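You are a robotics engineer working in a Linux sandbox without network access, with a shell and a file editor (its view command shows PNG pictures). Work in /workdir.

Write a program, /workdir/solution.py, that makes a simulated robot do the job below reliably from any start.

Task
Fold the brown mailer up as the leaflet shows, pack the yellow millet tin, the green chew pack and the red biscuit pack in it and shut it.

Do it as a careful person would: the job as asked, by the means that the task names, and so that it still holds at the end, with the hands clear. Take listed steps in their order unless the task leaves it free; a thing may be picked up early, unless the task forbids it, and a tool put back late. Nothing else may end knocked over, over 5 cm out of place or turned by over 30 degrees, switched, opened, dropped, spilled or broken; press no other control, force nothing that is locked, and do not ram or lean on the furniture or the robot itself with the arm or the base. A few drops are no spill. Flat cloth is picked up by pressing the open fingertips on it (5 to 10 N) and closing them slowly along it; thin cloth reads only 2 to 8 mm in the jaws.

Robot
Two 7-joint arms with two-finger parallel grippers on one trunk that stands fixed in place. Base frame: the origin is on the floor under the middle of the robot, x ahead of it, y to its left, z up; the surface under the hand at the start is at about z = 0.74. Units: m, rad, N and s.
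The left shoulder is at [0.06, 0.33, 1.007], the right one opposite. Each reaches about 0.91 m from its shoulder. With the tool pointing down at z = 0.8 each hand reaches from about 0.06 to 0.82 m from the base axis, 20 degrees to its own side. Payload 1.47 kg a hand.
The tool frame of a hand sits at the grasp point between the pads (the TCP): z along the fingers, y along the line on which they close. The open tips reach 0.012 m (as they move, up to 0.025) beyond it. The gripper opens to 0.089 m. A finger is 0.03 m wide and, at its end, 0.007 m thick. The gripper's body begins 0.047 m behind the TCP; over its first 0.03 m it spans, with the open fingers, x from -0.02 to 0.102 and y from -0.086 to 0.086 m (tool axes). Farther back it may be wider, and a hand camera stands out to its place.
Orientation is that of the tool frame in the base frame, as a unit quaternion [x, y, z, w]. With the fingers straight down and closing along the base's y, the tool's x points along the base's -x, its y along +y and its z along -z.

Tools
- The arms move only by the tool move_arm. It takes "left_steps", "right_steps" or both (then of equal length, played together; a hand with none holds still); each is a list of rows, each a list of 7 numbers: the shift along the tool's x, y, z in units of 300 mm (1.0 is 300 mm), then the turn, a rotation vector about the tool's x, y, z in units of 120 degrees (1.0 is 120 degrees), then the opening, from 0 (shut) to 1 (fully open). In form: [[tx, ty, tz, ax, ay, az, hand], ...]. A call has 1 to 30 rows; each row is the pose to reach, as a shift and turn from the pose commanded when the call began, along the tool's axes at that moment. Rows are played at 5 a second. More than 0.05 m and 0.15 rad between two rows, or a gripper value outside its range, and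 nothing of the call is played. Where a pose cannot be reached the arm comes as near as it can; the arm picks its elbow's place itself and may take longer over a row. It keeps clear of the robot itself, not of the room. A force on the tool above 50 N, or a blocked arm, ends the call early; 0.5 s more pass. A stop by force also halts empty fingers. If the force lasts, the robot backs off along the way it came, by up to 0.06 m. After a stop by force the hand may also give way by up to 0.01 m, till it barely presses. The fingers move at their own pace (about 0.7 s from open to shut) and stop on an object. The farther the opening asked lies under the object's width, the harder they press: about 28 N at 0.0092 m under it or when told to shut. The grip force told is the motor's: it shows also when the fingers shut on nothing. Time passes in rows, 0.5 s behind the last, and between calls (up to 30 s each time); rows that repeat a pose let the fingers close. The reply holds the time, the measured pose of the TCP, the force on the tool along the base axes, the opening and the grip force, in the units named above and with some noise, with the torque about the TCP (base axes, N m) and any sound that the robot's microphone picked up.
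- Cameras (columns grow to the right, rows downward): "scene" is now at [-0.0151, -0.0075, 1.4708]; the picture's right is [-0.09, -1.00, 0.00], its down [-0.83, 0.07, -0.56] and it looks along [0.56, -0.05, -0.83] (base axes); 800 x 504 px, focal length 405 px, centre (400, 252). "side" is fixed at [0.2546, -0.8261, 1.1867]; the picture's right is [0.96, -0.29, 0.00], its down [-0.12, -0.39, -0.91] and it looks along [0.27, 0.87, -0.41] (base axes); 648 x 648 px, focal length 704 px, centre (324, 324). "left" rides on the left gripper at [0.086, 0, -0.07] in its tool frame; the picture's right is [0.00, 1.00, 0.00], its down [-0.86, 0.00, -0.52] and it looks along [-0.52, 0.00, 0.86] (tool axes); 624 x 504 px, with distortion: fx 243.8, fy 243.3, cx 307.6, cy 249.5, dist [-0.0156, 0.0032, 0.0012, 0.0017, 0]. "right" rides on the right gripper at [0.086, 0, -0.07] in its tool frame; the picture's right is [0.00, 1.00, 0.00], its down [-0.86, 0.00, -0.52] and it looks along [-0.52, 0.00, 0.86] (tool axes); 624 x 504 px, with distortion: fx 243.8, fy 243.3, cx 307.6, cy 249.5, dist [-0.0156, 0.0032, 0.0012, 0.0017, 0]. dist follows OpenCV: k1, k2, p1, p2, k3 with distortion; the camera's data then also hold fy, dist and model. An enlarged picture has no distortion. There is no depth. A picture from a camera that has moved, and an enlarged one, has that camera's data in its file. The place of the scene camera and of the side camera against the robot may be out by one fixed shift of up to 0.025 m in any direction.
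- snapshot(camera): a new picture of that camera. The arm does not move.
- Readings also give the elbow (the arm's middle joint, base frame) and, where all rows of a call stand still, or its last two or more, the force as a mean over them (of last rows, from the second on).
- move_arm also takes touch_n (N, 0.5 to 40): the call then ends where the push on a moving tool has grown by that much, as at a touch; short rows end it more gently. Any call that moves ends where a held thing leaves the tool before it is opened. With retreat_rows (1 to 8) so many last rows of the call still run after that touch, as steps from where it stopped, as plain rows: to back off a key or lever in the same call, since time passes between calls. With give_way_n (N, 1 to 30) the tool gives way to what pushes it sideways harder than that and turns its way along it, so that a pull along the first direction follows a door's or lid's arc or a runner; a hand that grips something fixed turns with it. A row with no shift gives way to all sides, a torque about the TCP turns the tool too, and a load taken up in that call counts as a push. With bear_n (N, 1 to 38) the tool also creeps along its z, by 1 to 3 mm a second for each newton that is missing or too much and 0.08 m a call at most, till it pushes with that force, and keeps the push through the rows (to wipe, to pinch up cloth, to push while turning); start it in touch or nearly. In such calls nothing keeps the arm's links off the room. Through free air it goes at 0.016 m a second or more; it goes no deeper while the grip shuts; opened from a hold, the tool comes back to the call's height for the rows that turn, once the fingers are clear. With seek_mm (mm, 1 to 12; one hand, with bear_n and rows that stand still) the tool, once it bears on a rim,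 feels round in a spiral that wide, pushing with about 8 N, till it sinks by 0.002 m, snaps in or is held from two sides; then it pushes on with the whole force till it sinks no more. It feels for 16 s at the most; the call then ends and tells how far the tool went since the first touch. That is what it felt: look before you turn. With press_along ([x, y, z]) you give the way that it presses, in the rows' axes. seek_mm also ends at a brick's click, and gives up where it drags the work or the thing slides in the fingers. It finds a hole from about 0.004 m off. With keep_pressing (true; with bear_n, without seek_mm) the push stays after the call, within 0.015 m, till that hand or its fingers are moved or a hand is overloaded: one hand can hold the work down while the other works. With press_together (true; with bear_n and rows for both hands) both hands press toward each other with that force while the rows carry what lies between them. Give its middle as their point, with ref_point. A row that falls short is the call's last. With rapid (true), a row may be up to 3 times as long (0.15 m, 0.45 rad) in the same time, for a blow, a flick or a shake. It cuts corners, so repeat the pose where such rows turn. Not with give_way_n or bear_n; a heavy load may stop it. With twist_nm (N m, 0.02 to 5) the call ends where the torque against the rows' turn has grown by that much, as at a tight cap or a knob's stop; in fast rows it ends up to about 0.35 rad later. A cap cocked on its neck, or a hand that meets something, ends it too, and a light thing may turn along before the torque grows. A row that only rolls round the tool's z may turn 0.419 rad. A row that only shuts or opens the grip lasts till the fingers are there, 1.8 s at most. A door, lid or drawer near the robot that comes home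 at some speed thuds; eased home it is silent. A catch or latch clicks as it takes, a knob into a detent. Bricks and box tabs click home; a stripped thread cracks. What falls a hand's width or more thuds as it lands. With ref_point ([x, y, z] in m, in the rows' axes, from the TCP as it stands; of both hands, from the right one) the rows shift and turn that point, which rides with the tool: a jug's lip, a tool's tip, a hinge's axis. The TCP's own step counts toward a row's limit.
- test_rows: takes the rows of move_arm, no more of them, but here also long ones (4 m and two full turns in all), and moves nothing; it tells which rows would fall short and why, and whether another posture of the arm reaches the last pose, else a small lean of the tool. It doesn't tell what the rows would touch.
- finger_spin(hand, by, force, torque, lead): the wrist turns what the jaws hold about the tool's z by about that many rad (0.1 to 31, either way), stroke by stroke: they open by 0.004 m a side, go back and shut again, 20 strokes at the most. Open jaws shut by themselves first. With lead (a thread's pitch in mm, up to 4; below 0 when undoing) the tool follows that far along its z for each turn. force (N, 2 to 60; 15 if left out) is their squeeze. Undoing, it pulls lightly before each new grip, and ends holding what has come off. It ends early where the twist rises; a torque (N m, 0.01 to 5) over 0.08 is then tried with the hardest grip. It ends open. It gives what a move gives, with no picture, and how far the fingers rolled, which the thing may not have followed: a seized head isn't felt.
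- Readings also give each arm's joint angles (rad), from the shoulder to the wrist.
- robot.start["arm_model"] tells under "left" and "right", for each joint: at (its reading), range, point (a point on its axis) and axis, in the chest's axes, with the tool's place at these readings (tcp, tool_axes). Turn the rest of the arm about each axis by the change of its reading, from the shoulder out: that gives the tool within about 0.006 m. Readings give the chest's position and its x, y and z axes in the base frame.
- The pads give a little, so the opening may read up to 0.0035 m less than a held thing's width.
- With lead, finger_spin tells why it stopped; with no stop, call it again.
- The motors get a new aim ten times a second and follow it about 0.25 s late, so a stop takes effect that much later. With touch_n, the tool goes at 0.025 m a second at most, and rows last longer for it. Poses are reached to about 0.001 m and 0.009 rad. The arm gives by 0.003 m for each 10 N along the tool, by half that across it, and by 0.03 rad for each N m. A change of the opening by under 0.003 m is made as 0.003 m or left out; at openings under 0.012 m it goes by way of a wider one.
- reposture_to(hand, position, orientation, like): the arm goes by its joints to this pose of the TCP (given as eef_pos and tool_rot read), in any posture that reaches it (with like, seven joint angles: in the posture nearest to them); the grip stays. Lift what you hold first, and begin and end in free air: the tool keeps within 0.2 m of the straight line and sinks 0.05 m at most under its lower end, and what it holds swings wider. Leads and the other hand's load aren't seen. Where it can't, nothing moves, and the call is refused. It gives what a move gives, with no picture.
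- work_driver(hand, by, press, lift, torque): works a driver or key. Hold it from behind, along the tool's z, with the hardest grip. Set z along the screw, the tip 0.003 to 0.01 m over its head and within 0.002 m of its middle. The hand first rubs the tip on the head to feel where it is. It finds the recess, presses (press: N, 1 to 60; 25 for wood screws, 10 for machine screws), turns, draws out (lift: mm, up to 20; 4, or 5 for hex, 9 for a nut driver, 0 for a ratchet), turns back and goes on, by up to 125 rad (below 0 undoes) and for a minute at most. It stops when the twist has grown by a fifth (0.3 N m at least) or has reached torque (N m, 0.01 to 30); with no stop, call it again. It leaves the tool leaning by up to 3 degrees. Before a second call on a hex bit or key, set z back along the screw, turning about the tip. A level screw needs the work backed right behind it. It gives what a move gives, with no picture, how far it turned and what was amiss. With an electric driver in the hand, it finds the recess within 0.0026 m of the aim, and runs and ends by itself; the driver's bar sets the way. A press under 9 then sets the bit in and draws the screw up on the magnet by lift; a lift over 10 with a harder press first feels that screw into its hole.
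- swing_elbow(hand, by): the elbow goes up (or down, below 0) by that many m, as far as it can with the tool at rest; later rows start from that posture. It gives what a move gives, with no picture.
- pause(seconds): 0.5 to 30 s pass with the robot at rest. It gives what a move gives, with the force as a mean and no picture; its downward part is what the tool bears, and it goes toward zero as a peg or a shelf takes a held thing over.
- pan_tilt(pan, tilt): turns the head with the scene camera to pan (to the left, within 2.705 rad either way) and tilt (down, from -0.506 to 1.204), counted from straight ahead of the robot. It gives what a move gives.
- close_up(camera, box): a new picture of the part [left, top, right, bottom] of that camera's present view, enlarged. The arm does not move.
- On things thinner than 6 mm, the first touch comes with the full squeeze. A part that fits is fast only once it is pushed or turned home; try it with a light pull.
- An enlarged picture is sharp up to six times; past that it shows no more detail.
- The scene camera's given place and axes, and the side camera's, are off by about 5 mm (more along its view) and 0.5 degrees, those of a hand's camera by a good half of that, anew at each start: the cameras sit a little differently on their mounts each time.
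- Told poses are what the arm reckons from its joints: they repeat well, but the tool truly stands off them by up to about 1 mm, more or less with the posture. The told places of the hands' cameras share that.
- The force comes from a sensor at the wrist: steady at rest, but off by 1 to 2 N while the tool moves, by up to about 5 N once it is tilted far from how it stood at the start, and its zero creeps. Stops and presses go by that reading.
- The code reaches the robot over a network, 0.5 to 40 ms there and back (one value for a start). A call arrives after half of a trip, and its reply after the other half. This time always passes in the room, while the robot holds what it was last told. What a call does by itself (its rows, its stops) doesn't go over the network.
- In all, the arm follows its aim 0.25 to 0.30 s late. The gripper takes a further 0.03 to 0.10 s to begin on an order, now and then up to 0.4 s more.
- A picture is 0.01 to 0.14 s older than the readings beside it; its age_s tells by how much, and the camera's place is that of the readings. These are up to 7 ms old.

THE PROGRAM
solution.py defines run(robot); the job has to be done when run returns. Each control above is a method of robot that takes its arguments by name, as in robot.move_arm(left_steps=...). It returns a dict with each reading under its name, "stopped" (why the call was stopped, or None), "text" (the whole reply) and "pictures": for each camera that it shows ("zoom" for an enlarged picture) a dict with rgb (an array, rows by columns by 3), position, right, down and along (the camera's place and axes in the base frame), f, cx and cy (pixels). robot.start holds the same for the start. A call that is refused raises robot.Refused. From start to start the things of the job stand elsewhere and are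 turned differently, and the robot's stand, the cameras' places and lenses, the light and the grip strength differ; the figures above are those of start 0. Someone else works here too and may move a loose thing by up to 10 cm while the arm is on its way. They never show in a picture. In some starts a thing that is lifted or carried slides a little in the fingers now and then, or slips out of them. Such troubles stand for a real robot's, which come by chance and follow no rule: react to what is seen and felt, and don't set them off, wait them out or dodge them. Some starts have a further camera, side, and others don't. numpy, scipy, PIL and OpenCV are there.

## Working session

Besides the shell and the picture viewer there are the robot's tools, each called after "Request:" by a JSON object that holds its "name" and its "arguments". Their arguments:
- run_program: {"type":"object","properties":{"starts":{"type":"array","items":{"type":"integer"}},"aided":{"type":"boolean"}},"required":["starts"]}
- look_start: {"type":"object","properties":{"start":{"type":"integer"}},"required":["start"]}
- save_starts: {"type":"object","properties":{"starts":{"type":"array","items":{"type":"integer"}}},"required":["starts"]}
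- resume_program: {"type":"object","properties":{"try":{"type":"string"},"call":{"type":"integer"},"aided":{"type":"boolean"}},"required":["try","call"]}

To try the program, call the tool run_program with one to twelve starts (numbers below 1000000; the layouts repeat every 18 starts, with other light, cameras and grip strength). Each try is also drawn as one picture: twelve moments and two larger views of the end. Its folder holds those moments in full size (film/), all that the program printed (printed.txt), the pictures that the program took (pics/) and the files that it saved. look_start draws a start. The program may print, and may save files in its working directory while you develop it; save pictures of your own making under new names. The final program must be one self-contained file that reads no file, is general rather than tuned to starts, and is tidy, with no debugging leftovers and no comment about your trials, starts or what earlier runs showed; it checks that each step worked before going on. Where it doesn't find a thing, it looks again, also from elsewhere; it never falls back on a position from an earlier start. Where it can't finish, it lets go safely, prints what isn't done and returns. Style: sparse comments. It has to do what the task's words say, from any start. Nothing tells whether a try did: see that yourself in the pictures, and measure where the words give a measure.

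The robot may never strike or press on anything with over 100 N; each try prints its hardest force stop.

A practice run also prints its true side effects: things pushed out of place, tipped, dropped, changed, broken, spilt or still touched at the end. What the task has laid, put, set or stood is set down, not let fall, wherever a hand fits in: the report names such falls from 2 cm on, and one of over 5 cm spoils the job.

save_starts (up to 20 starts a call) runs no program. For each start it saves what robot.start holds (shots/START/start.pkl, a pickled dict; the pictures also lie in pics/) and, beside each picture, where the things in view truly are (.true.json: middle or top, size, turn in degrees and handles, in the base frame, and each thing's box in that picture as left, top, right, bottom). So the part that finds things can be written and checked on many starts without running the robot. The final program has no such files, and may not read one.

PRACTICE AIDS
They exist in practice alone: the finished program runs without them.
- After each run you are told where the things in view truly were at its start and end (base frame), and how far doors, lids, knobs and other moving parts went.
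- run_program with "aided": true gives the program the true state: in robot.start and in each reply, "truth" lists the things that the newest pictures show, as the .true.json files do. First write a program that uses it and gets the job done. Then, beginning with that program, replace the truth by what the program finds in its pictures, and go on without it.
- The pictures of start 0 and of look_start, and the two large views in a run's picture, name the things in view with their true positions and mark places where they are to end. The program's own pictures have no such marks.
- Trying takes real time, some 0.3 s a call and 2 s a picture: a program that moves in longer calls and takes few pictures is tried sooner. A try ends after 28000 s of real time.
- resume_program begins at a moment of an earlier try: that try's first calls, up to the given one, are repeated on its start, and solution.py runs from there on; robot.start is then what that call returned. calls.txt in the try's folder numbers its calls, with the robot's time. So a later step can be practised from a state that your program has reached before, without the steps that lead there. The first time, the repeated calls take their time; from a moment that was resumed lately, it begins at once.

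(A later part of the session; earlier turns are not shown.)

Request:
{"name": "run_program", "arguments": {"starts": [300,301,302,303,304,305,306,307,308,309,310,311], "aided": true}}

```text
start 300: the program ran to its end; ended at 824 s after 427 calls; force stops 0; side effects: none; picture: runs/070_start300/film.png
truly, at the start (base frame, m): brown mailer middle [0.462, 0.097, 0.741], turned -92.0 degrees; yellow millet tin middle [0.645, 0.334, 0.748], turned 94.0 degrees; brown mailer inside top [0.466, 0.097, 0.743], turned -92.0 degrees; green chew pack middle [0.524, -0.31, 0.748], turned -95.0 degrees; red biscuit pack middle [0.674, -0.143, 0.748], turned -121.0 degrees; brown mailer right inner wall middle [0.454, -0.106, 0.741], turned to 0.0 degrees (shut 90.0, open 0.0); brown mailer right wall top middle [0.455, -0.07, 0.741], turned to 0.0 degrees (shut 90.0, open 0.0); brown mailer right outer wall middle [0.457, -0.034, 0.741], turned to -0.0 degrees (shut 90.0, open 0.0); brown mailer right front ear middle [0.369, -0.019, 0.741], turned to -0.0 degrees (shut 90.0, open 0.0); brown mailer right back ear middle [0.545, -0.026, 0.741], turned to 0.0 degrees (shut 90.0, open 0.0); brown mailer right lid wing middle [0.635, -0.021, 0.741], turned to 0.0 degrees (shut 90.0, open 0.0); brown mailer left front ear middle [0.379, 0.221, 0.741], turned to -0.0 degrees (shut 90.0, open 0.0); brown mailer front wall middle [0.373, 0.101, 0.741], turned to 0.0 degrees (shut 90.0, open 0.0); brown mailer left outer wall middle [0.467, 0.229, 0.741], turned to -0.0 degrees (shut 90.0, open 0.0); brown mailer left wall top middle [0.469, 0.265, 0.741], turned to 0.0 degrees (shut 90.0, open 0.0); brown mailer back wall middle [0.552, 0.094, 0.741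], turned to -0.0 degrees (shut 90.0, open 0.0)
truly, at the end (base frame, m): brown mailer middle [0.506, 0.002, 0.741], turned -90.0 degrees; yellow millet tin middle [0.507, 0.0, 0.751], turned -100.0 degrees; brown mailer inside top [0.51, 0.002, 0.743], turned -90.0 degrees; green chew pack middle [0.505, -0.058, 0.751], turned -1.0 degrees; red biscuit pack middle [0.505, 0.06, 0.751], turned 1.0 degrees; brown mailer right wall top middle [0.506, -0.093, 0.808], turned to 89.8 degrees (shut 90.0, open 0.0); brown mailer left wall top middle [0.506, 0.097, 0.808], turned to 89.3 degrees (shut 90.0, open 0.0); brown mailer right front ear middle [0.475, -0.093, 0.773], turned to 89.5 degrees (shut 90.0, open 0.0); brown mailer right outer wall middle [0.506, -0.096, 0.775], turned to 89.6 degrees (shut 90.0, open 0.0); brown mailer right lid wing middle [0.507, -0.085, 0.782], turned to 90.6 degrees (shut 90.0, open 0.0); brown mailer right inner wall middle [0.506, -0.089, 0.775], turned to 89.6 degrees (shut 90.0, open 0.0); brown mailer left front ear middle [0.475, 0.097, 0.773], turned to 89.5 degrees (shut 90.0, open 0.0); brown mailer left outer wall middle [0.506, 0.101, 0.775], turned to 89.6 degrees (shut 90.0, open 0.0); brown mailer left lid wing middle [0.507, 0.088, 0.783], turned to 92.9 degrees (shut 90.0, open 0.0); brown mailer left inner wall middle [0.506, 0.093, 0.775], turned to 90.1 degrees (shut 90.0, open 0.0); brown mailer right back ear middle [0.537, -0.093, 0.773], turned to 89.5 degrees (shut 90.0, open 0.0)
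truly, parts that move: brown mailer right inner wall turns from 90 (shut) to 0 (open) degrees: 0 at the start, -0.1 to 107.6 on the way, 89.6 at the end; brown mailer right wall top turns from 90 (shut) to 0 (open) degrees: 0 at the start, 0 to 99.3 on the way, 89.8 at the end; brown mailer right outer wall turns from 90 (shut) to 0 (open) degrees: -0 at the start, -0 to 90.4 on the way, 89.6 at the end; brown mailer right front ear turns from 90 (shut) to 0 (open) degrees: -0 at the start, -12.2 to 167.6 on the way, 89.5 at the end; brown mailer right back ear turns from 90 (shut) to 0 (open) degrees: 0 at the start, -9.9 to 158.8 on the way, 89.5 at the end; brown mailer right lid wing turns from 90 (shut) to 0 (open) degrees: 0 at the start, -1.4 to 172 on the way, 90.6 at the end; brown mailer left front ear turns from 90 (shut) to 0 (open) degrees: -0 at the start, -12.2 to 167 on the way, 89.5 at the end; brown mailer front wall turns from 90 (shut) to 0 (open) degrees: 0 at the start, 0 to 143.1 on the way, 89.2 at the end
0@20 1@70 2@110 3@146 4@174 5@196 6@219 7@255 8@289 9@312 10@335 11@356 12@361 13@379 14@404 The mailer is folded, packed and shut.
END 427  [array([60., -1., 11.]), array([-58.,  -1.,  11.]), array([ 2.,  1., 11.])]

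start 301: the program ran to its end; ended at 837 s after 435 calls; force stops 0; side effects: none; picture: runs/070_start301/film.png
truly, at the start (base frame, m): brown mailer middle [0.467, -0.12, 0.741], turned -88.0 degrees; yellow millet tin middle [0.666, 0.159, 0.748], turned 112.0 degrees; brown mailer inside top [0.471, -0.12, 0.743], turned -88.0 degrees; green chew pack middle [0.511, -0.449, 0.748], turned 156.0 degrees; red biscuit pack middle [0.633, -0.32, 0.748], turned -28.0 degrees; brown mailer left outer wall middle [0.463, 0.012, 0.741], turned to -0.0 degrees (shut 90.0, open 0.0); brown mailer left wall top middle [0.462, 0.048, 0.741], turned to 0.0 degrees (shut 90.0, open 0.0); brown mailer left inner wall middle [0.461, 0.084, 0.741], turned to 0.0 degrees (shut 90.0, open 0.0); brown mailer left front ear middle [0.376, -0.002, 0.741], turned to -0.0 degrees (shut 90.0, open 0.0); brown mailer left back ear middle [0.552, 0.003, 0.741], turned to 0.0 degrees (shut 90.0, open 0.0); brown mailer front wall middle [0.378, -0.122, 0.741], turned to 0.0 degrees (shut 90.0, open 0.0); brown mailer back wall middle [0.557, -0.117, 0.741], turned to -0.0 degrees (shut 90.0, open 0.0); brown mailer left lid wing middle [0.641, -0.003, 0.741], turned to 0.0 degrees (shut 90.0, open 0.0); brown mailer right inner wall middle [0.474, -0.323, 0.741], turned to 0.0 degrees (shut 90.0, open 0.0); brown mailer right wall top middle [0.472, -0.288, 0.741], turned to 0.0 degrees (shut 90.0, open 0.0); brown mailer right front ear middle [0.383, -0.242, 0.741], turned to -0.0 degrees (shut 90.0, open 0.0)
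truly, at the end (base frame, m): brown mailer middle [0.508, 0.001, 0.741], turned -90.0 degrees; yellow millet tin middle [0.504, -0.003, 0.751], turned -68.0 degrees; brown mailer inside top [0.512, 0.001, 0.743], turned -90.0 degrees; green chew pack middle [0.509, -0.061, 0.751], turned -1.0 degrees; red biscuit pack middle [0.507, 0.058, 0.751], turned -179.0 degrees; brown mailer right wall top middle [0.508, -0.094, 0.808], turned to 90.1 degrees (shut 90.0, open 0.0); brown mailer left wall top middle [0.508, 0.096, 0.808], turned to 90.3 degrees (shut 90.0, open 0.0); brown mailer right front ear middle [0.476, -0.094, 0.773], turned to 89.5 degrees (shut 90.0, open 0.0); brown mailer right outer wall middle [0.508, -0.098, 0.775], turned to 89.6 degrees (shut 90.0, open 0.0); brown mailer right lid wing middle [0.508, -0.086, 0.783], turned to 90.1 degrees (shut 90.0, open 0.0); brown mailer right inner wall middle [0.508, -0.09, 0.775], turned to 89.3 degrees (shut 90.0, open 0.0); brown mailer left front ear middle [0.476, 0.096, 0.773], turned to 89.5 degrees (shut 90.0, open 0.0); brown mailer left outer wall middle [0.508, 0.099, 0.775], turned to 89.6 degrees (shut 90.0, open 0.0); brown mailer left lid wing middle [0.508, 0.088, 0.783], turned to 90.1 degrees (shut 90.0, open 0.0); brown mailer right back ear middle [0.539, -0.094, 0.773], turned to 89.5 degrees (shut 90.0, open 0.0); brown mailer left inner wall middle [0.508, 0.092, 0.775], turned to 89.1 degrees (shut 90.0, open 0.0)
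truly, parts that move: brown mailer left outer wall turns from 90 (shut) to 0 (open) degrees: -0 at the start, -0 to 90.4 on the way, 89.6 at the end; brown mailer left wall top turns from 90 (shut) to 0 (open) degrees: 0 at the start, -0.5 to 91.8 on the way, 90.3 at the end; brown mailer left inner wall turns from 90 (shut) to 0 (open) degrees: 0 at the start, 0 to 108.6 on the way, 89.1 at the end; brown mailer left front ear turns from 90 (shut) to 0 (open) degrees: -0 at the start, -14.2 to 168 on the way, 89.5 at the end; brown mailer left back ear turns from 90 (shut) to 0 (open) degrees: 0 at the start, -13.5 to 159.4 on the way, 89.5 at the end; brown mailer front wall turns from 90 (shut) to 0 (open) degrees: 0 at the start, 0 to 144 on the way, 89.2 at the end; brown mailer back wall turns from 90 (shut) to 0 (open) degrees: -0 at the start, -0 to 143.4 on the way, 91.2 at the end; brown mailer left lid wing turns from 90 (shut) to 0 (open) degrees: 0 at the start, -0.1 to 172 on the way, 90.1 at the end
0@20 1@59 2@104 3@145 4@174 5@196 6@219 7@254 8@290 9@320 10@343 11@364 12@369 13@387 14@412 The mailer is folded, packed and shut.
END 435  [array([62.,  1., 11.]), array([-57.,  -1.,  11.]), array([ 4., -4., 11.])]

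start 302: the program ran to its end; ended at 865 s after 443 calls; force stops 0; side effects: none; picture: runs/070_start302/film.png
truly, at the start (base frame, m): brown mailer middle [0.541, 0.049, 0.741], turned -20.0 degrees; yellow millet tin middle [0.503, 0.408, 0.748], turned 16.0 degrees; brown mailer inside top [0.542, 0.053, 0.743], turned -20.0 degrees; green chew pack middle [0.591, -0.259, 0.748], turned 139.0 degrees; red biscuit pack middle [0.686, -0.194, 0.748], turned 99.0 degrees; brown mailer left lid wing middle [0.496, 0.254, 0.741], turned to 0.0 degrees (shut 90.0, open 0.0); brown mailer left back ear middle [0.458, 0.173, 0.741], turned to 0.0 degrees (shut 90.0, open 0.0); brown mailer lid middle [0.601, 0.216, 0.741], turned to -0.0 degrees (shut 90.0, open 0.0); brown mailer tuck flap middle [0.629, 0.296, 0.741], turned to -0.0 degrees (shut 90.0, open 0.0); brown mailer back wall middle [0.571, 0.134, 0.741], turned to -0.0 degrees (shut 90.0, open 0.0); brown mailer left outer wall middle [0.417, 0.093, 0.741], turned to -0.0 degrees (shut 90.0, open 0.0); brown mailer left wall top middle [0.383, 0.106, 0.741], turned to 0.0 degrees (shut 90.0, open 0.0); brown mailer left inner wall middle [0.349, 0.118, 0.741], turned to 0.0 degrees (shut 90.0, open 0.0); brown mailer front wall middle [0.511, -0.035, 0.741], turned to 0.0 degrees (shut 90.0, open 0.0); brown mailer left front ear middle [0.398, 0.007, 0.741], turned to -0.0 degrees (shut 90.0, open 0.0); brown mailer right front ear middle [0.624, -0.074, 0.741], turned to -0.0 degrees (shut 90.0, open 0.0)
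truly, at the end (base frame, m): brown mailer middle [0.506, -0.003, 0.741], turned -89.0 degrees; yellow millet tin middle [0.503, -0.006, 0.751], turned -169.0 degrees; brown mailer inside top [0.51, -0.002, 0.743], turned -89.0 degrees; green chew pack middle [0.509, -0.064, 0.751], turned 1.0 degrees; red biscuit pack middle [0.506, 0.053, 0.751], turned -178.0 degrees; brown mailer right wall top middle [0.508, -0.098, 0.808], turned to 90.0 degrees (shut 90.0, open 0.0); brown mailer left wall top middle [0.504, 0.093, 0.808], turned to 86.8 degrees (shut 90.0, open 0.0); brown mailer right front ear middle [0.476, -0.098, 0.773], turned to 89.5 degrees (shut 90.0, open 0.0); brown mailer right outer wall middle [0.508, -0.101, 0.775], turned to 89.6 degrees (shut 90.0, open 0.0); brown mailer right lid wing middle [0.509, -0.089, 0.782], turned to 90.3 degrees (shut 90.0, open 0.0); brown mailer right inner wall middle [0.508, -0.094, 0.775], turned to 89.3 degrees (shut 90.0, open 0.0); brown mailer left front ear middle [0.472, 0.092, 0.773], turned to 89.5 degrees (shut 90.0, open 0.0); brown mailer left outer wall middle [0.504, 0.096, 0.775], turned to 89.6 degrees (shut 90.0, open 0.0); brown mailer right back ear middle [0.539, -0.097, 0.773], turned to 89.5 degrees (shut 90.0, open 0.0); brown mailer left lid wing middle [0.504, 0.084, 0.782], turned to 90.4 degrees (shut 90.0, open 0.0); brown mailer left inner wall middle [0.504, 0.089, 0.775], turned to 92.5 degrees (shut 90.0, open 0.0)
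truly, parts that move: brown mailer left lid wing turns from 90 (shut) to 0 (open) degrees: 0 at the start, 0 to 172 on the way, 90.4 at the end; brown mailer left back ear turns from 90 (shut) to 0 (open) degrees: 0 at the start, -17.8 to 163.1 on the way, 89.5 at the end; brown mailer lid turns from 90 (shut) to 0 (open) degrees: -0 at the start, -4.2 to 89.7 on the way, 89.7 at the end; brown mailer tuck flap turns from 90 (shut) to 0 (open) degrees: -0 at the start, -0 to 115.1 on the way, 90 at the end; brown mailer back wall turns from 90 (shut) to 0 (open) degrees: -0 at the start, -0 to 144.8 on the way, 91.1 at the end; brown mailer left outer wall turns from 90 (shut) to 0 (open) degrees: -0 at the start, -0.8 to 90.4 on the way, 89.6 at the end; brown mailer left wall top turns from 90 (shut) to 0 (open) degrees: 0 at the start, -0.6 to 90.7 on the way, 86.8 at the end; brown mailer left inner wall turns from 90 (shut) to 0 (open) degrees: 0 at the start, 0 to 109.6 on the way, 92.5 at the end
0@20 1@56 2@124 3@162 4@191 5@213 6@236 7@275 8@307 9@328 10@351 11@372 12@377 13@395 14@420 #441 look v56 0.94 at 508,-9,-89 err[6.1 1.6]/0.3  | lid=96 flap=90
The mailer is folded, packed and shut.
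END 443 Ltop=87 [array([61.4,  1.8, 11. ]), array([-55.7,   1.1,  11. ]), array([ 3.3, -3.1, 11. ])]

start 303: the program ran to its end; ended at 783 s after 412 calls; force stops 0; side effects: none; picture: runs/070_start303/film.png
truly, at the start (base frame, m): brown mailer middle [0.422, -0.068, 0.741], turned -81.0 degrees; yellow millet tin middle [0.531, 0.177, 0.748], turned -142.0 degrees; brown mailer inside top [0.426, -0.067, 0.743], turned -81.0 degrees; green chew pack middle [0.317, -0.425, 0.748], turned 71.0 degrees; red biscuit pack middle [0.643, -0.36, 0.748], turned -33.0 degrees; brown mailer left back ear middle [0.49, 0.065, 0.741], turned to 0.0 degrees (shut 90.0, open 0.0); brown mailer left outer wall middle [0.401, 0.062, 0.741], turned to -0.0 degrees (shut 90.0, open 0.0); brown mailer left wall top middle [0.395, 0.098, 0.741], turned to 0.0 degrees (shut 90.0, open 0.0); brown mailer left inner wall middle [0.389, 0.133, 0.741], turned to 0.0 degrees (shut 90.0, open 0.0); brown mailer left lid wing middle [0.579, 0.071, 0.741], turned to 0.0 degrees (shut 90.0, open 0.0); brown mailer back wall middle [0.511, -0.053, 0.741], turned to -0.0 degrees (shut 90.0, open 0.0); brown mailer left front ear middle [0.316, 0.036, 0.741], turned to -0.0 degrees (shut 90.0, open 0.0); brown mailer right inner wall middle [0.456, -0.269, 0.741], turned to 0.0 degrees (shut 90.0, open 0.0); brown mailer lid middle [0.597, -0.039, 0.741], turned to -0.0 degrees (shut 90.0, open 0.0); brown mailer right wall top middle [0.45, -0.233, 0.741], turned to 0.0 degrees (shut 90.0, open 0.0); brown mailer front wall middle [0.334, -0.083, 0.741], turned to 0.0 degrees (shut 90.0, open 0.0)
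truly, at the end (base frame, m): brown mailer middle [0.5, 0.002, 0.741], turned -90.0 degrees; yellow millet tin middle [0.501, -0.001, 0.751], turned 35.0 degrees; brown mailer inside top [0.504, 0.002, 0.743], turned -90.0 degrees; green chew pack middle [0.499, -0.058, 0.751], turned 179.0 degrees; red biscuit pack middle [0.5, 0.061, 0.751], turned -180.0 degrees; brown mailer right wall top middle [0.501, -0.093, 0.807], turned to 90.8 degrees (shut 90.0, open 0.0); brown mailer left wall top middle [0.5, 0.097, 0.808], turned to 89.5 degrees (shut 90.0, open 0.0); brown mailer right front ear middle [0.469, -0.093, 0.773], turned to 89.5 degrees (shut 90.0, open 0.0); brown mailer right outer wall middle [0.501, -0.097, 0.775], turned to 89.6 degrees (shut 90.0, open 0.0); brown mailer right lid wing middle [0.501, -0.085, 0.782], turned to 90.1 degrees (shut 90.0, open 0.0); brown mailer right inner wall middle [0.501, -0.089, 0.775], turned to 88.6 degrees (shut 90.0, open 0.0); brown mailer left front ear middle [0.468, 0.097, 0.773], turned to 89.5 degrees (shut 90.0, open 0.0); brown mailer left outer wall middle [0.5, 0.1, 0.775], turned to 89.6 degrees (shut 90.0, open 0.0); brown mailer left lid wing middle [0.5, 0.089, 0.782], turned to 89.5 degrees (shut 90.0, open 0.0); brown mailer right back ear middle [0.531, -0.093, 0.773], turned to 89.5 degrees (shut 90.0, open 0.0); brown mailer left inner wall middle [0.5, 0.093, 0.775], turned to 89.9 degrees (shut 90.0, open 0.0)
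truly, parts that move: brown mailer left back ear turns from 90 (shut) to 0 (open) degrees: 0 at the start, -8 to 158.8 on the way, 89.5 at the end; brown mailer left outer wall turns from 90 (shut) to 0 (open) degrees: -0 at the start, -0.7 to 90.4 on the way, 89.6 at the end; brown mailer left wall top turns from 90 (shut) to 0 (open) degrees: 0 at the start, -0.6 to 94.8 on the way, 89.5 at the end; brown mailer left inner wall turns from 90 (shut) to 0 (open) degrees: 0 at the start, 0 to 109.7 on the way, 89.9 at the end; brown mailer left lid wing turns from 90 (shut) to 0 (open) degrees: 0 at the start, -0.1 to 172 on the way, 89.5 at the end; brown mailer back wall turns from 90 (shut) to 0 (open) degrees: -0 at the start, -0 to 141 on the way, 91.1 at the end; brown mailer left front ear turns from 90 (shut) to 0 (open) degrees: -0 at the start, -8.4 to 166.1 on the way, 89.5 at the end; brown mailer right inner wall turns from 90 (shut) to 0 (open) degrees: 0 at the start, -0.1 to 108.4 on the way, 88.6 at the end
0@20 1@50 2@96 3@131 4@158 5@180 6@203 7@239 8@274 9@297 10@320 11@341 12@346 13@364 14@389 The mailer is folded, packed and shut.
END 412  [array([60. , -1.6, 11. ]), array([-59.,  -0.,  11.]), array([ 3. ,  0.7, 11. ])]

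start 304: the program ran to its end; ended at 385 s after 237 calls; force stops 0; side effects: none; picture: runs/070_start304/film.png
truly, at the start (base frame, m): brown mailer middle [0.572, 0.004, 0.741], turned -102.0 degrees; yellow millet tin middle [0.634, 0.356, 0.748], turned -116.0 degrees; brown mailer inside top [0.576, 0.003, 0.743], turned -102.0 degrees; green chew pack middle [0.595, -0.295, 0.748], turned -119.0 degrees; red biscuit pack middle [0.776, -0.224, 0.748], turned 151.0 degrees; brown mailer right inner wall middle [0.53, -0.195, 0.741], turned to 0.0 degrees (shut 90.0, open 0.0); brown mailer right wall top middle [0.537, -0.16, 0.741], turned to 0.0 degrees (shut 90.0, open 0.0); brown mailer right back ear middle [0.634, -0.132, 0.741], turned to 0.0 degrees (shut 90.0, open 0.0); brown mailer right outer wall middle [0.545, -0.125, 0.741], turned to -0.0 degrees (shut 90.0, open 0.0); brown mailer right lid wing middle [0.723, -0.142, 0.741], turned to 0.0 degrees (shut 90.0, open 0.0); brown mailer right front ear middle [0.461, -0.095, 0.741], turned to -0.0 degrees (shut 90.0, open 0.0); brown mailer left front ear middle [0.511, 0.14, 0.741], turned to -0.0 degrees (shut 90.0, open 0.0); brown mailer back wall middle [0.66, -0.015, 0.741], turned to -0.0 degrees (shut 90.0, open 0.0); brown mailer front wall middle [0.485, 0.022, 0.741], turned to 0.0 degrees (shut 90.0, open 0.0); brown mailer lid middle [0.746, -0.033, 0.741], turned to -0.0 degrees (shut 90.0, open 0.0); brown mailer left outer wall middle [0.6, 0.132, 0.741], turned to -0.0 degrees (shut 90.0, open 0.0)
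truly, at the end (base frame, m): brown mailer middle [0.549, -0.034, 0.741], turned -72.0 degrees; yellow millet tin middle [0.634, 0.356, 0.748], turned -116.0 degrees; brown mailer inside top [0.553, -0.033, 0.743], turned -72.0 degrees; green chew pack middle [0.601, -0.339, 0.748], turned -119.0 degrees; red biscuit pack middle [0.479, -0.339, 0.748], turned 151.0 degrees; brown mailer left lid wing middle [0.605, 0.1, 0.857], turned to 0.0 degrees (shut 90.0, open 0.0); brown mailer right front ear middle [0.509, -0.173, 0.762], turned to 0.0 degrees (shut 90.0, open 0.0); brown mailer left inner wall middle [0.488, 0.16, 0.742], turned to 0.4 degrees (shut 90.0, open 0.0); brown mailer left wall top middle [0.499, 0.126, 0.742], turned to -0.4 degrees (shut 90.0, open 0.0); brown mailer left back ear middle [0.577, 0.1, 0.772], turned to -0.6 degrees (shut 90.0, open 0.0); brown mailer left front ear middle [0.437, 0.056, 0.762], turned to 0.0 degrees (shut 90.0, open 0.0); brown mailer right lid wing middle [0.672, -0.112, 0.857], turned to 1.3 degrees (shut 90.0, open 0.0); brown mailer left outer wall middle [0.51, 0.091, 0.742], turned to 0.0 degrees (shut 90.0, open 0.0); brown mailer right wall top middle [0.6, -0.194, 0.742], turned to 0.2 degrees (shut 90.0, open 0.0); brown mailer right inner wall middle [0.611, -0.228, 0.742], turned to -0.1 degrees (shut 90.0, open 0.0); brown mailer front wall middle [0.472, -0.059, 0.763], turned to 41.0 degrees (shut 90.0, open 0.0)
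truly, parts that move: brown mailer right inner wall turns from 90 (shut) to 0 (open) degrees: 0 at the start, -0.1 to 0 on the way, -0.1 at the end; brown mailer right wall top turns from 90 (shut) to 0 (open) degrees: 0 at the start, 0 to 0.4 on the way, 0.2 at the end; brown mailer right back ear turns from 90 (shut) to 0 (open) degrees: 0 at the start, -12.7 to 0.1 on the way, -0.7 at the end; brown mailer right outer wall turns from 90 (shut) to 0 (open) degrees: -0 at the start, -0 to 0.1 on the way, 0 at the end; brown mailer right lid wing turns from 90 (shut) to 0 (open) degrees: 0 at the start, -1.3 to 7.7 on the way, 1.3 at the end; brown mailer right front ear turns from 90 (shut) to 0 (open) degrees: -0 at the start, -0 to -0 on the way, 0 at the end; brown mailer left front ear turns from 90 (shut) to 0 (open) degrees: -0 at the start, -0 to -0 on the way, 0 at the end; brown mailer back wall turns from 90 (shut) to 0 (open) degrees: -0 at the start, -0 to 143 on the way, 72.1 at the end
0@20 1@54 2@103 3@140 #170 look v20 0.92 at 543,-36,-73 err[-0.  -5.1]/-0.6  | back=63 front=45
3@170 #177 look v21 0.93 at 544,-37,-73 err[ 1.4 -5.1]/-0.3 back=66/72 | back=66 front=45
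creasing the long walls: out of reach
3@190 #195 look v23 0.93 at 544,-37,-73 err[ 1.4 -5.3]/-0.3 back=66/72 | back=66 front=45
creasing the long walls: out of reach
3@206 #211 look v25 0.93 at 545,-37,-73 err[ 1.4 -5.1]/-0.3 back=66/72 | back=66 front=45
creasing the long walls: out of reach
3@221 creasing the long walls: out of reach
Traceback (most recent call last):
  File "solution.py", line 1486, in work
    raise Failed(f"{step.name} does not work")
<run_path>.Failed: creasing the long walls does not work

Stopped, as creasing the long walls does not work. Not done: creasing the long walls, folding the right ears, folding the left ears, rolling the left wall, rolling the right wall, packing the green chew pack, packing the red biscuit pack, packing the yellow millet tin, moving the goods off the walls, folding the right wing, folding the left wing and the flap, shutting the lid.
END 237 Rinner=-0 Rtop=0 RbE=-1 Router=0 Rwing=1 RfE=0 LfE=0 back=72 front=41 lid=0 Louter=0 Ltop=-0 Linner=0 LbE=-1 Lwing=0 flap=0 [array([306.5, -42.5,   8. ]), array([ 269.7, -158.8,    8. ]), array([-346.2,  198.5,    8. ])]

start 305: the program ran to its end; ended at 918 s after 506 calls; force stops 0; side effects: none; picture: runs/070_start305/film.png
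truly, at the start (base frame, m): brown mailer middle [0.478, 0.013, 0.741], turned -70.0 degrees; yellow millet tin middle [0.515, 0.312, 0.748], turned 160.0 degrees; brown mailer inside top [0.482, 0.015, 0.743], turned -70.0 degrees; green chew pack middle [0.419, -0.412, 0.748], turned -164.0 degrees; red biscuit pack middle [0.619, -0.319, 0.748], turned 104.0 degrees; brown mailer left outer wall middle [0.433, 0.137, 0.741], turned to -0.0 degrees (shut 90.0, open 0.0); brown mailer left wall top middle [0.42, 0.171, 0.741], turned to 0.0 degrees (shut 90.0, open 0.0); brown mailer left back ear middle [0.519, 0.156, 0.741], turned to 0.0 degrees (shut 90.0, open 0.0); brown mailer left front ear middle [0.354, 0.095, 0.741], turned to -0.0 degrees (shut 90.0, open 0.0); brown mailer left inner wall middle [0.408, 0.204, 0.741], turned to 0.0 degrees (shut 90.0, open 0.0); brown mailer back wall middle [0.562, 0.044, 0.741], turned to -0.0 degrees (shut 90.0, open 0.0); brown mailer front wall middle [0.395, -0.018, 0.741], turned to 0.0 degrees (shut 90.0, open 0.0); brown mailer left lid wing middle [0.606, 0.179, 0.741], turned to 0.0 degrees (shut 90.0, open 0.0); brown mailer right inner wall middle [0.549, -0.178, 0.741], turned to 0.0 degrees (shut 90.0, open 0.0); brown mailer lid middle [0.645, 0.075, 0.741], turned to -0.0 degrees (shut 90.0, open 0.0); brown mailer right wall top middle [0.537, -0.144, 0.741], turned to 0.0 degrees (shut 90.0, open 0.0)
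truly, at the end (base frame, m): brown mailer middle [0.511, 0.001, 0.741], turned -89.0 degrees; yellow millet tin middle [0.508, -0.002, 0.751], turned -123.0 degrees; brown mailer inside top [0.515, 0.001, 0.743], turned -89.0 degrees; green chew pack middle [0.51, -0.062, 0.751], turned -1.0 degrees; red biscuit pack middle [0.51, 0.058, 0.751], turned -177.0 degrees; brown mailer right wall top middle [0.512, -0.094, 0.807], turned to 90.7 degrees (shut 90.0, open 0.0); brown mailer left wall top middle [0.509, 0.096, 0.808], turned to 90.3 degrees (shut 90.0, open 0.0); brown mailer right front ear middle [0.48, -0.094, 0.773], turned to 89.5 degrees (shut 90.0, open 0.0); brown mailer right outer wall middle [0.512, -0.097, 0.775], turned to 89.6 degrees (shut 90.0, open 0.0); brown mailer right lid wing middle [0.512, -0.086, 0.782], turned to 89.8 degrees (shut 90.0, open 0.0); brown mailer right inner wall middle [0.512, -0.09, 0.775], turned to 88.6 degrees (shut 90.0, open 0.0); brown mailer left front ear middle [0.478, 0.096, 0.773], turned to 89.5 degrees (shut 90.0, open 0.0); brown mailer left outer wall middle [0.509, 0.1, 0.775], turned to 89.6 degrees (shut 90.0, open 0.0); brown mailer left lid wing middle [0.51, 0.088, 0.783], turned to 89.5 degrees (shut 90.0, open 0.0); brown mailer left inner wall middle [0.509, 0.092, 0.775], turned to 89.0 degrees (shut 90.0, open 0.0); brown mailer right back ear middle [0.542, -0.094, 0.773], turned to 89.5 degrees (shut 90.0, open 0.0)
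truly, parts that move: brown mailer left outer wall turns from 90 (shut) to 0 (open) degrees: -0 at the start, -0 to 90.4 on the way, 89.6 at the end; brown mailer left wall top turns from 90 (shut) to 0 (open) degrees: 0 at the start, -0.5 to 95.5 on the way, 90.3 at the end; brown mailer left back ear turns from 90 (shut) to 0 (open) degrees: 0 at the start, -14.6 to 159.3 on the way, 89.5 at the end; brown mailer left front ear turns from 90 (shut) to 0 (open) degrees: -0 at the start, -6.9 to 166.9 on the way, 89.5 at the end; brown mailer left inner wall turns from 90 (shut) to 0 (open) degrees: 0 at the start, 0 to 109.1 on the way, 89 at the end; brown mailer back wall turns from 90 (shut) to 0 (open) degrees: -0 at the start, -0 to 143.9 on the way, 91.1 at the end; brown mailer front wall turns from 90 (shut) to 0 (open) degrees: 0 at the start, 0 to 140.7 on the way, 89.2 at the end; brown mailer left lid wing turns from 90 (shut) to 0 (open) degrees: 0 at the start, 0 to 172 on the way, 89.5 at the end
0@20 1@59 2@117 3@155 4@183 5@205 6@228 7@264 8@300 9@321 10@344 packing the yellow millet tin: stopped in row 25 (left hand): the held thing left the tool; the commanded pose is now the measured one
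10@389 11@433 #437 inside v66 gre[59.8  0.6 90. ]e[0.7 1.9] red[-56.6   2.3  91.6]e[-1.8  0.8]
12@440 13@458 14@483 The mailer is folded, packed and shut.
END 506  [array([63. , -1.6, 11. ]), array([-57. ,   0.2,  11. ]), array([ 3. , -2.7, 11. ])]

start 306: the program ran to its end; ended at 543 s after 285 calls; force stops 0; side effects: none; picture: runs/070_start306/film.png
truly, at the start (base frame, m): brown mailer middle [0.453, -0.07, 0.741], turned -69.0 degrees; yellow millet tin middle [0.6, 0.274, 0.748], turned 97.0 degrees; brown mailer inside top [0.457, -0.068, 0.743], turned -69.0 degrees; green chew pack middle [0.386, -0.354, 0.748], turned 30.0 degrees; red biscuit pack middle [0.571, -0.404, 0.748], turned -151.0 degrees; brown mailer left wall top middle [0.393, 0.087, 0.741], turned to 0.0 degrees (shut 90.0, open 0.0); brown mailer left back ear middle [0.493, 0.074, 0.741], turned to 0.0 degrees (shut 90.0, open 0.0); brown mailer left inner wall middle [0.38, 0.12, 0.741], turned to 0.0 degrees (shut 90.0, open 0.0); brown mailer left outer wall middle [0.406, 0.053, 0.741], turned to -0.0 degrees (shut 90.0, open 0.0); brown mailer left lid wing middle [0.579, 0.098, 0.741], turned to 0.0 degrees (shut 90.0, open 0.0); brown mailer right front ear middle [0.414, -0.213, 0.741], turned to -0.0 degrees (shut 90.0, open 0.0); brown mailer right inner wall middle [0.527, -0.26, 0.741], turned to 0.0 degrees (shut 90.0, open 0.0); brown mailer right wall top middle [0.514, -0.226, 0.741], turned to 0.0 degrees (shut 90.0, open 0.0); brown mailer left front ear middle [0.328, 0.011, 0.741], turned to -0.0 degrees (shut 90.0, open 0.0); brown mailer right outer wall middle [0.501, -0.192, 0.741], turned to -0.0 degrees (shut 90.0, open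 0.0); brown mailer back wall middle [0.537, -0.037, 0.741], turned to -0.0 degrees (shut 90.0, open 0.0)
truly, at the end (base frame, m): brown mailer middle [0.676, 0.039, 0.742], turned -82.0 degrees; yellow millet tin middle [0.597, 0.38, 0.748], turned 97.0 degrees; brown mailer inside top [0.68, 0.039, 0.743], turned -82.0 degrees; green chew pack middle [0.386, -0.354, 0.748], turned 30.0 degrees; red biscuit pack middle [0.571, -0.404, 0.748], turned -151.0 degrees; brown mailer left lid wing middle [0.675, 0.151, 0.843], turned to -10.2 degrees (shut 90.0, open 0.0); brown mailer tuck flap middle [0.62, 0.031, 0.887], turned to -0.3 degrees (shut 90.0, open 0.0); brown mailer left wall top middle [0.663, 0.133, 0.807], turned to 95.0 degrees (shut 90.0, open 0.0); brown mailer left front ear middle [0.633, 0.129, 0.773], turned to 89.5 degrees (shut 90.0, open 0.0); brown mailer left outer wall middle [0.663, 0.137, 0.775], turned to 89.6 degrees (shut 90.0, open 0.0); brown mailer left inner wall middle [0.664, 0.129, 0.774], turned to 84.4 degrees (shut 90.0, open 0.0); brown mailer right lid wing middle [0.703, -0.07, 0.839], turned to 1.0 degrees (shut 90.0, open 0.0); brown mailer left back ear middle [0.695, 0.137, 0.773], turned to 89.5 degrees (shut 90.0, open 0.0); brown mailer lid middle [0.688, 0.041, 0.839], turned to 55.6 degrees (shut 90.0, open 0.0); brown mailer front wall middle [0.621, 0.031, 0.774], turned to 91.0 degrees (shut 90.0, open 0.0); brown mailer right front ear middle [0.659, -0.061, 0.773], turned to 87.0 degrees (shut 90.0, open 0.0)
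truly, parts that move: brown mailer left wall top turns from 90 (shut) to 0 (open) degrees: 0 at the start, -0.5 to 95.5 on the way, 95 at the end; brown mailer left back ear turns from 90 (shut) to 0 (open) degrees: 0 at the start, -12.3 to 162.6 on the way, 89.5 at the end; brown mailer left inner wall turns from 90 (shut) to 0 (open) degrees: 0 at the start, 0 to 110.2 on the way, 84.4 at the end; brown mailer left outer wall turns from 90 (shut) to 0 (open) degrees: -0 at the start, -0.7 to 90.4 on the way, 89.6 at the end; brown mailer left lid wing turns from 90 (shut) to 0 (open) degrees: 0 at the start, -24.7 to 0 on the way, -10.2 at the end; brown mailer right front ear turns from 90 (shut) to 0 (open) degrees: -0 at the start, -15.8 to 167.6 on the way, 87 at the end; brown mailer right inner wall turns from 90 (shut) to 0 (open) degrees: 0 at the start, -0.2 to 0.1 on the way, 0.1 at the end; brown mailer right wall top turns from 90 (shut) to 0 (open) degrees: 0 at the start, 0 to 0.3 on the way, 0.1 at the end
0@20 1@40 2@89 3@126 #155 look v16 0.93 at 410,61,-94 err[-1.7 -0.3]/0.1 back=96/76 lid=0/31 | back=96 front=81
4@155 #160 look v17 0.95 at 500,1,-90 err[-2.6 -0. ]/0.3 back=93/74 lid=0/30 | back=93
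5@177 #182 look v19 0.97 at 501,-1,-90 err[-0.9 -0. ]/-0.3 back=78/68 lid=0/28 | back=78
6@200 #213 look v21 0.97 at 503,1,-91 err[-0.4 -0.7]/-0.1 back=90/84 | back=90 front=90
7@239 rolling the right wall: a finger came down on the card
7@248 rolling the right wall: the fingers missed the wall
7@258 rolling the right wall: a finger came down on the card
7@267 rolling the right wall: a finger came down on the card
7@276 rolling the right wall: a finger came down on the card
Traceback (most recent call last):
  File "solution.py", line 1486, in work
    raise Failed(f"{step.name} does not work")
<run_path>.Failed: rolling the right wall does not work

Stopped, as rolling the right wall does not work. Not done: rolling the right wall, packing the green chew pack, packing the red biscuit pack, packing the yellow millet tin, moving the goods off the walls, folding the right wing, folding the left wing and the flap, shutting the lid.
END 285 Ltop=95 Linner=84 Lwing=-10 Rinner=0 Rtop=0 Router=0 RbE=85 lid=56 flap=-0 Rwing=1 [array([ 350.6, -339.6,    8. ]), array([ 424.8, -162.9,    8. ]), array([-348.8,  -32.9,    8. ])]

start 307: the program ran to its end; ended at 833 s after 430 calls; force stops 0; side effects: none; picture: runs/070_start307/film.png
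truly, at the start (base frame, m): brown mailer middle [0.512, -0.081, 0.741], turned -59.0 degrees; yellow millet tin middle [0.528, 0.185, 0.748], turned 78.0 degrees; brown mailer inside top [0.516, -0.079, 0.743], turned -59.0 degrees; green chew pack middle [0.645, -0.358, 0.748], turned 148.0 degrees; red biscuit pack middle [0.742, -0.332, 0.748], turned -37.0 degrees; brown mailer right front ear middle [0.498, -0.229, 0.741], turned to -0.0 degrees (shut 90.0, open 0.0); brown mailer left inner wall middle [0.408, 0.094, 0.741], turned to 0.0 degrees (shut 90.0, open 0.0); brown mailer left wall top middle [0.426, 0.063, 0.741], turned to 0.0 degrees (shut 90.0, open 0.0); brown mailer left outer wall middle [0.445, 0.032, 0.741], turned to -0.0 degrees (shut 90.0, open 0.0); brown mailer left back ear middle [0.527, 0.067, 0.741], turned to 0.0 degrees (shut 90.0, open 0.0); brown mailer front wall middle [0.436, -0.127, 0.741], turned to 0.0 degrees (shut 90.0, open 0.0); brown mailer right outer wall middle [0.58, -0.194, 0.741], turned to -0.0 degrees (shut 90.0, open 0.0); brown mailer right wall top middle [0.598, -0.225, 0.741], turned to 0.0 degrees (shut 90.0, open 0.0); brown mailer left lid wing middle [0.608, 0.106, 0.741], turned to 0.0 degrees (shut 90.0, open 0.0); brown mailer left front ear middle [0.375, -0.023, 0.741], turned to -0.0 degrees (shut 90.0, open 0.0); brown mailer right inner wall middle [0.617, -0.256, 0.741], turned to 0.0 degrees (shut 90.0, open 0.0)
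truly, at the end (base frame, m): brown mailer middle [0.508, -0.001, 0.741], turned -89.0 degrees; yellow millet tin middle [0.51, -0.004, 0.751], turned -99.0 degrees; brown mailer inside top [0.512, -0.001, 0.743], turned -89.0 degrees; green chew pack middle [0.509, -0.063, 0.751], turned 1.0 degrees; red biscuit pack middle [0.506, 0.055, 0.751], turned -178.0 degrees; brown mailer right wall top middle [0.51, -0.096, 0.808], turned to 89.8 degrees (shut 90.0, open 0.0); brown mailer left wall top middle [0.506, 0.095, 0.808], turned to 89.0 degrees (shut 90.0, open 0.0); brown mailer right front ear middle [0.478, -0.096, 0.773], turned to 89.5 degrees (shut 90.0, open 0.0); brown mailer right outer wall middle [0.51, -0.099, 0.775], turned to 89.6 degrees (shut 90.0, open 0.0); brown mailer right lid wing middle [0.51, -0.088, 0.782], turned to 89.9 degrees (shut 90.0, open 0.0); brown mailer right inner wall middle [0.51, -0.092, 0.775], turned to 89.6 degrees (shut 90.0, open 0.0); brown mailer left front ear middle [0.474, 0.094, 0.773], turned to 89.5 degrees (shut 90.0, open 0.0); brown mailer left outer wall middle [0.505, 0.098, 0.775], turned to 89.6 degrees (shut 90.0, open 0.0); brown mailer left lid wing middle [0.506, 0.087, 0.782], turned to 89.1 degrees (shut 90.0, open 0.0); brown mailer right back ear middle [0.541, -0.095, 0.773], turned to 89.5 degrees (shut 90.0, open 0.0); brown mailer left inner wall middle [0.506, 0.091, 0.775], turned to 90.3 degrees (shut 90.0, open 0.0)
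truly, parts that move: brown mailer right front ear turns from 90 (shut) to 0 (open) degrees: -0 at the start, -15.9 to 170 on the way, 89.5 at the end; brown mailer left inner wall turns from 90 (shut) to 0 (open) degrees: 0 at the start, 0 to 105.6 on the way, 90.3 at the end; brown mailer left wall top turns from 90 (shut) to 0 (open) degrees: 0 at the start, -0.5 to 94.9 on the way, 89 at the end; brown mailer left outer wall turns from 90 (shut) to 0 (open) degrees: -0 at the start, -0.6 to 90.4 on the way, 89.6 at the end; brown mailer left back ear turns from 90 (shut) to 0 (open) degrees: 0 at the start, -12.5 to 161 on the way, 89.5 at the end; brown mailer front wall turns from 90 (shut) to 0 (open) degrees: 0 at the start, 0 to 144.6 on the way, 89.2 at the end; brown mailer right outer wall turns from 90 (shut) to 0 (open) degrees: -0 at the start, -0 to 90.4 on the way, 89.6 at the end; brown mailer right wall top turns from 90 (shut) to 0 (open) degrees: 0 at the start, 0 to 99.2 on the way, 89.8 at the end
0@20 1@58 2@109 3@150 4@179 5@201 6@224 7@260 8@294 9@315 10@338 11@359 12@364 13@382 14@407 The mailer is folded, packed and shut.
END 430  [array([62.3, -0.2, 11. ]), array([-55.7,  -0.3,  11. ]), array([ 3.4,  2.2, 11. ])]

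start 308: the program ran to its end; ended at 821 s after 431 calls; force stops 0; side effects: none; picture: runs/070_start308/film.png
truly, at the start (base frame, m): brown mailer middle [0.56, -0.095, 0.741], turned -96.0 degrees; yellow millet tin middle [0.591, 0.289, 0.748], turned 29.0 degrees; brown mailer inside top [0.564, -0.095, 0.743], turned -96.0 degrees; green chew pack middle [0.502, -0.398, 0.748], turned -148.0 degrees; red biscuit pack middle [0.663, -0.316, 0.748], turned -102.0 degrees; brown mailer left front ear middle [0.485, 0.034, 0.741], turned to -0.0 degrees (shut 90.0, open 0.0); brown mailer left inner wall middle [0.582, 0.107, 0.741], turned to 0.0 degrees (shut 90.0, open 0.0); brown mailer left wall top middle [0.578, 0.072, 0.741], turned to 0.0 degrees (shut 90.0, open 0.0); brown mailer left outer wall middle [0.574, 0.036, 0.741], turned to -0.0 degrees (shut 90.0, open 0.0); brown mailer right front ear middle [0.459, -0.205, 0.741], turned to -0.0 degrees (shut 90.0, open 0.0); brown mailer front wall middle [0.471, -0.085, 0.741], turned to 0.0 degrees (shut 90.0, open 0.0); brown mailer left back ear middle [0.66, 0.015, 0.741], turned to 0.0 degrees (shut 90.0, open 0.0); brown mailer right wall top middle [0.542, -0.262, 0.741], turned to 0.0 degrees (shut 90.0, open 0.0); brown mailer right inner wall middle [0.538, -0.297, 0.741], turned to 0.0 degrees (shut 90.0, open 0.0); brown mailer right outer wall middle [0.546, -0.226, 0.741], turned to -0.0 degrees (shut 90.0, open 0.0); brown mailer back wall middle [0.649, -0.105, 0.741], turned to -0.0 degrees (shut 90.0, open 0.0)
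truly, at the end (base frame, m): brown mailer middle [0.512, 0.001, 0.741], turned -89.0 degrees; yellow millet tin middle [0.511, -0.003, 0.751], turned -147.0 degrees; brown mailer inside top [0.516, 0.001, 0.743], turned -89.0 degrees; green chew pack middle [0.512, -0.059, 0.751], turned 1.0 degrees; red biscuit pack middle [0.51, 0.058, 0.751], turned 2.0 degrees; brown mailer right wall top middle [0.514, -0.095, 0.808], turned to 90.4 degrees (shut 90.0, open 0.0); brown mailer left wall top middle [0.51, 0.096, 0.808], turned to 90.4 degrees (shut 90.0, open 0.0); brown mailer right front ear middle [0.482, -0.095, 0.773], turned to 89.5 degrees (shut 90.0, open 0.0); brown mailer right outer wall middle [0.514, -0.098, 0.775], turned to 89.6 degrees (shut 90.0, open 0.0); brown mailer right lid wing middle [0.515, -0.086, 0.782], turned to 90.0 degrees (shut 90.0, open 0.0); brown mailer right inner wall middle [0.514, -0.091, 0.775], turned to 89.0 degrees (shut 90.0, open 0.0); brown mailer left front ear middle [0.479, 0.095, 0.773], turned to 89.5 degrees (shut 90.0, open 0.0); brown mailer left outer wall middle [0.51, 0.099, 0.775], turned to 89.6 degrees (shut 90.0, open 0.0); brown mailer left lid wing middle [0.511, 0.088, 0.782], turned to 90.1 degrees (shut 90.0, open 0.0); brown mailer left inner wall middle [0.51, 0.092, 0.775], turned to 89.0 degrees (shut 90.0, open 0.0); brown mailer right back ear middle [0.545, -0.094, 0.773], turned to 89.5 degrees (shut 90.0, open 0.0)
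truly, parts that move: brown mailer left front ear turns from 90 (shut) to 0 (open) degrees: -0 at the start, -16.8 to 167.6 on the way, 89.5 at the end; brown mailer left inner wall turns from 90 (shut) to 0 (open) degrees: 0 at the start, 0 to 109 on the way, 89 at the end; brown mailer left wall top turns from 90 (shut) to 0 (open) degrees: 0 at the start, -0.5 to 95.7 on the way, 90.4 at the end; brown mailer left outer wall turns from 90 (shut) to 0 (open) degrees: -0 at the start, -0.6 to 90.4 on the way, 89.6 at the end; brown mailer right front ear turns from 90 (shut) to 0 (open) degrees: -0 at the start, -16.8 to 169.3 on the way, 89.5 at the end; brown mailer front wall turns from 90 (shut) to 0 (open) degrees: 0 at the start, 0 to 144.5 on the way, 89.2 at the end; brown mailer left back ear turns from 90 (shut) to 0 (open) degrees: 0 at the start, -12.8 to 159.8 on the way, 89.5 at the end; brown mailer right wall top turns from 90 (shut) to 0 (open) degrees: 0 at the start, 0 to 99.4 on the way, 90.4 at the end
0@20 1@57 2@104 3@141 4@171 5@193 6@216 7@253 8@286 9@316 10@339 11@360 12@365 13@383 14@408 The mailer is folded, packed and shut.
END 431  [array([59.7, -1.2, 11. ]), array([-57.4,  -0.8,  11. ]), array([ 3.6, -1.1, 11. ])]

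start 309: the program ran to its end; ended at 850 s after 439 calls; force stops 0; side effects: none; picture: runs/070_start309/film.png
truly, at the start (base frame, m): brown mailer middle [0.443, 0.041, 0.741], turned -84.0 degrees; yellow millet tin middle [0.595, 0.308, 0.748], turned -132.0 degrees; brown mailer inside top [0.447, 0.041, 0.743], turned -84.0 degrees; green chew pack middle [0.476, -0.309, 0.748], turned 0.0 degrees; red biscuit pack middle [0.684, -0.163, 0.748], turned -49.0 degrees; brown mailer right inner wall middle [0.465, -0.162, 0.741], turned to 0.0 degrees (shut 90.0, open 0.0); brown mailer right wall top middle [0.461, -0.126, 0.741], turned to 0.0 degrees (shut 90.0, open 0.0); brown mailer right outer wall middle [0.457, -0.09, 0.741], turned to -0.0 degrees (shut 90.0, open 0.0); brown mailer right back ear middle [0.544, -0.069, 0.741], turned to 0.0 degrees (shut 90.0, open 0.0); brown mailer right front ear middle [0.368, -0.088, 0.741], turned to -0.0 degrees (shut 90.0, open 0.0); brown mailer left wall top middle [0.425, 0.207, 0.741], turned to 0.0 degrees (shut 90.0, open 0.0); brown mailer left outer wall middle [0.429, 0.171, 0.741], turned to -0.0 degrees (shut 90.0, open 0.0); brown mailer left inner wall middle [0.421, 0.243, 0.741], turned to 0.0 degrees (shut 90.0, open 0.0); brown mailer right lid wing middle [0.632, -0.051, 0.741], turned to 0.0 degrees (shut 90.0, open 0.0); brown mailer left front ear middle [0.342, 0.15, 0.741], turned to -0.0 degrees (shut 90.0, open 0.0); brown mailer left back ear middle [0.517, 0.17, 0.741], turned to 0.0 degrees (shut 90.0, open 0.0)
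truly, at the end (base frame, m): brown mailer middle [0.514, -0.001, 0.741], turned -90.0 degrees; yellow millet tin middle [0.515, -0.004, 0.751], turned 36.0 degrees; brown mailer inside top [0.518, 0.0, 0.743], turned -90.0 degrees; green chew pack middle [0.513, -0.059, 0.751], turned 179.0 degrees; red biscuit pack middle [0.51, 0.059, 0.751], turned -179.0 degrees; brown mailer right wall top middle [0.514, -0.096, 0.807], turned to 90.5 degrees (shut 90.0, open 0.0); brown mailer left wall top middle [0.513, 0.095, 0.807], turned to 91.6 degrees (shut 90.0, open 0.0); brown mailer right front ear middle [0.482, -0.096, 0.773], turned to 89.5 degrees (shut 90.0, open 0.0); brown mailer right outer wall middle [0.514, -0.099, 0.775], turned to 89.6 degrees (shut 90.0, open 0.0); brown mailer right lid wing middle [0.515, -0.087, 0.782], turned to 90.7 degrees (shut 90.0, open 0.0); brown mailer right inner wall middle [0.514, -0.092, 0.775], turned to 88.9 degrees (shut 90.0, open 0.0); brown mailer left front ear middle [0.481, 0.094, 0.773], turned to 89.5 degrees (shut 90.0, open 0.0); brown mailer left outer wall middle [0.513, 0.098, 0.775], turned to 89.6 degrees (shut 90.0, open 0.0); brown mailer left lid wing middle [0.513, 0.086, 0.782], turned to 90.2 degrees (shut 90.0, open 0.0); brown mailer right back ear middle [0.545, -0.095, 0.773], turned to 89.5 degrees (shut 90.0, open 0.0); brown mailer left inner wall middle [0.513, 0.091, 0.775], turned to 87.7 degrees (shut 90.0, open 0.0)
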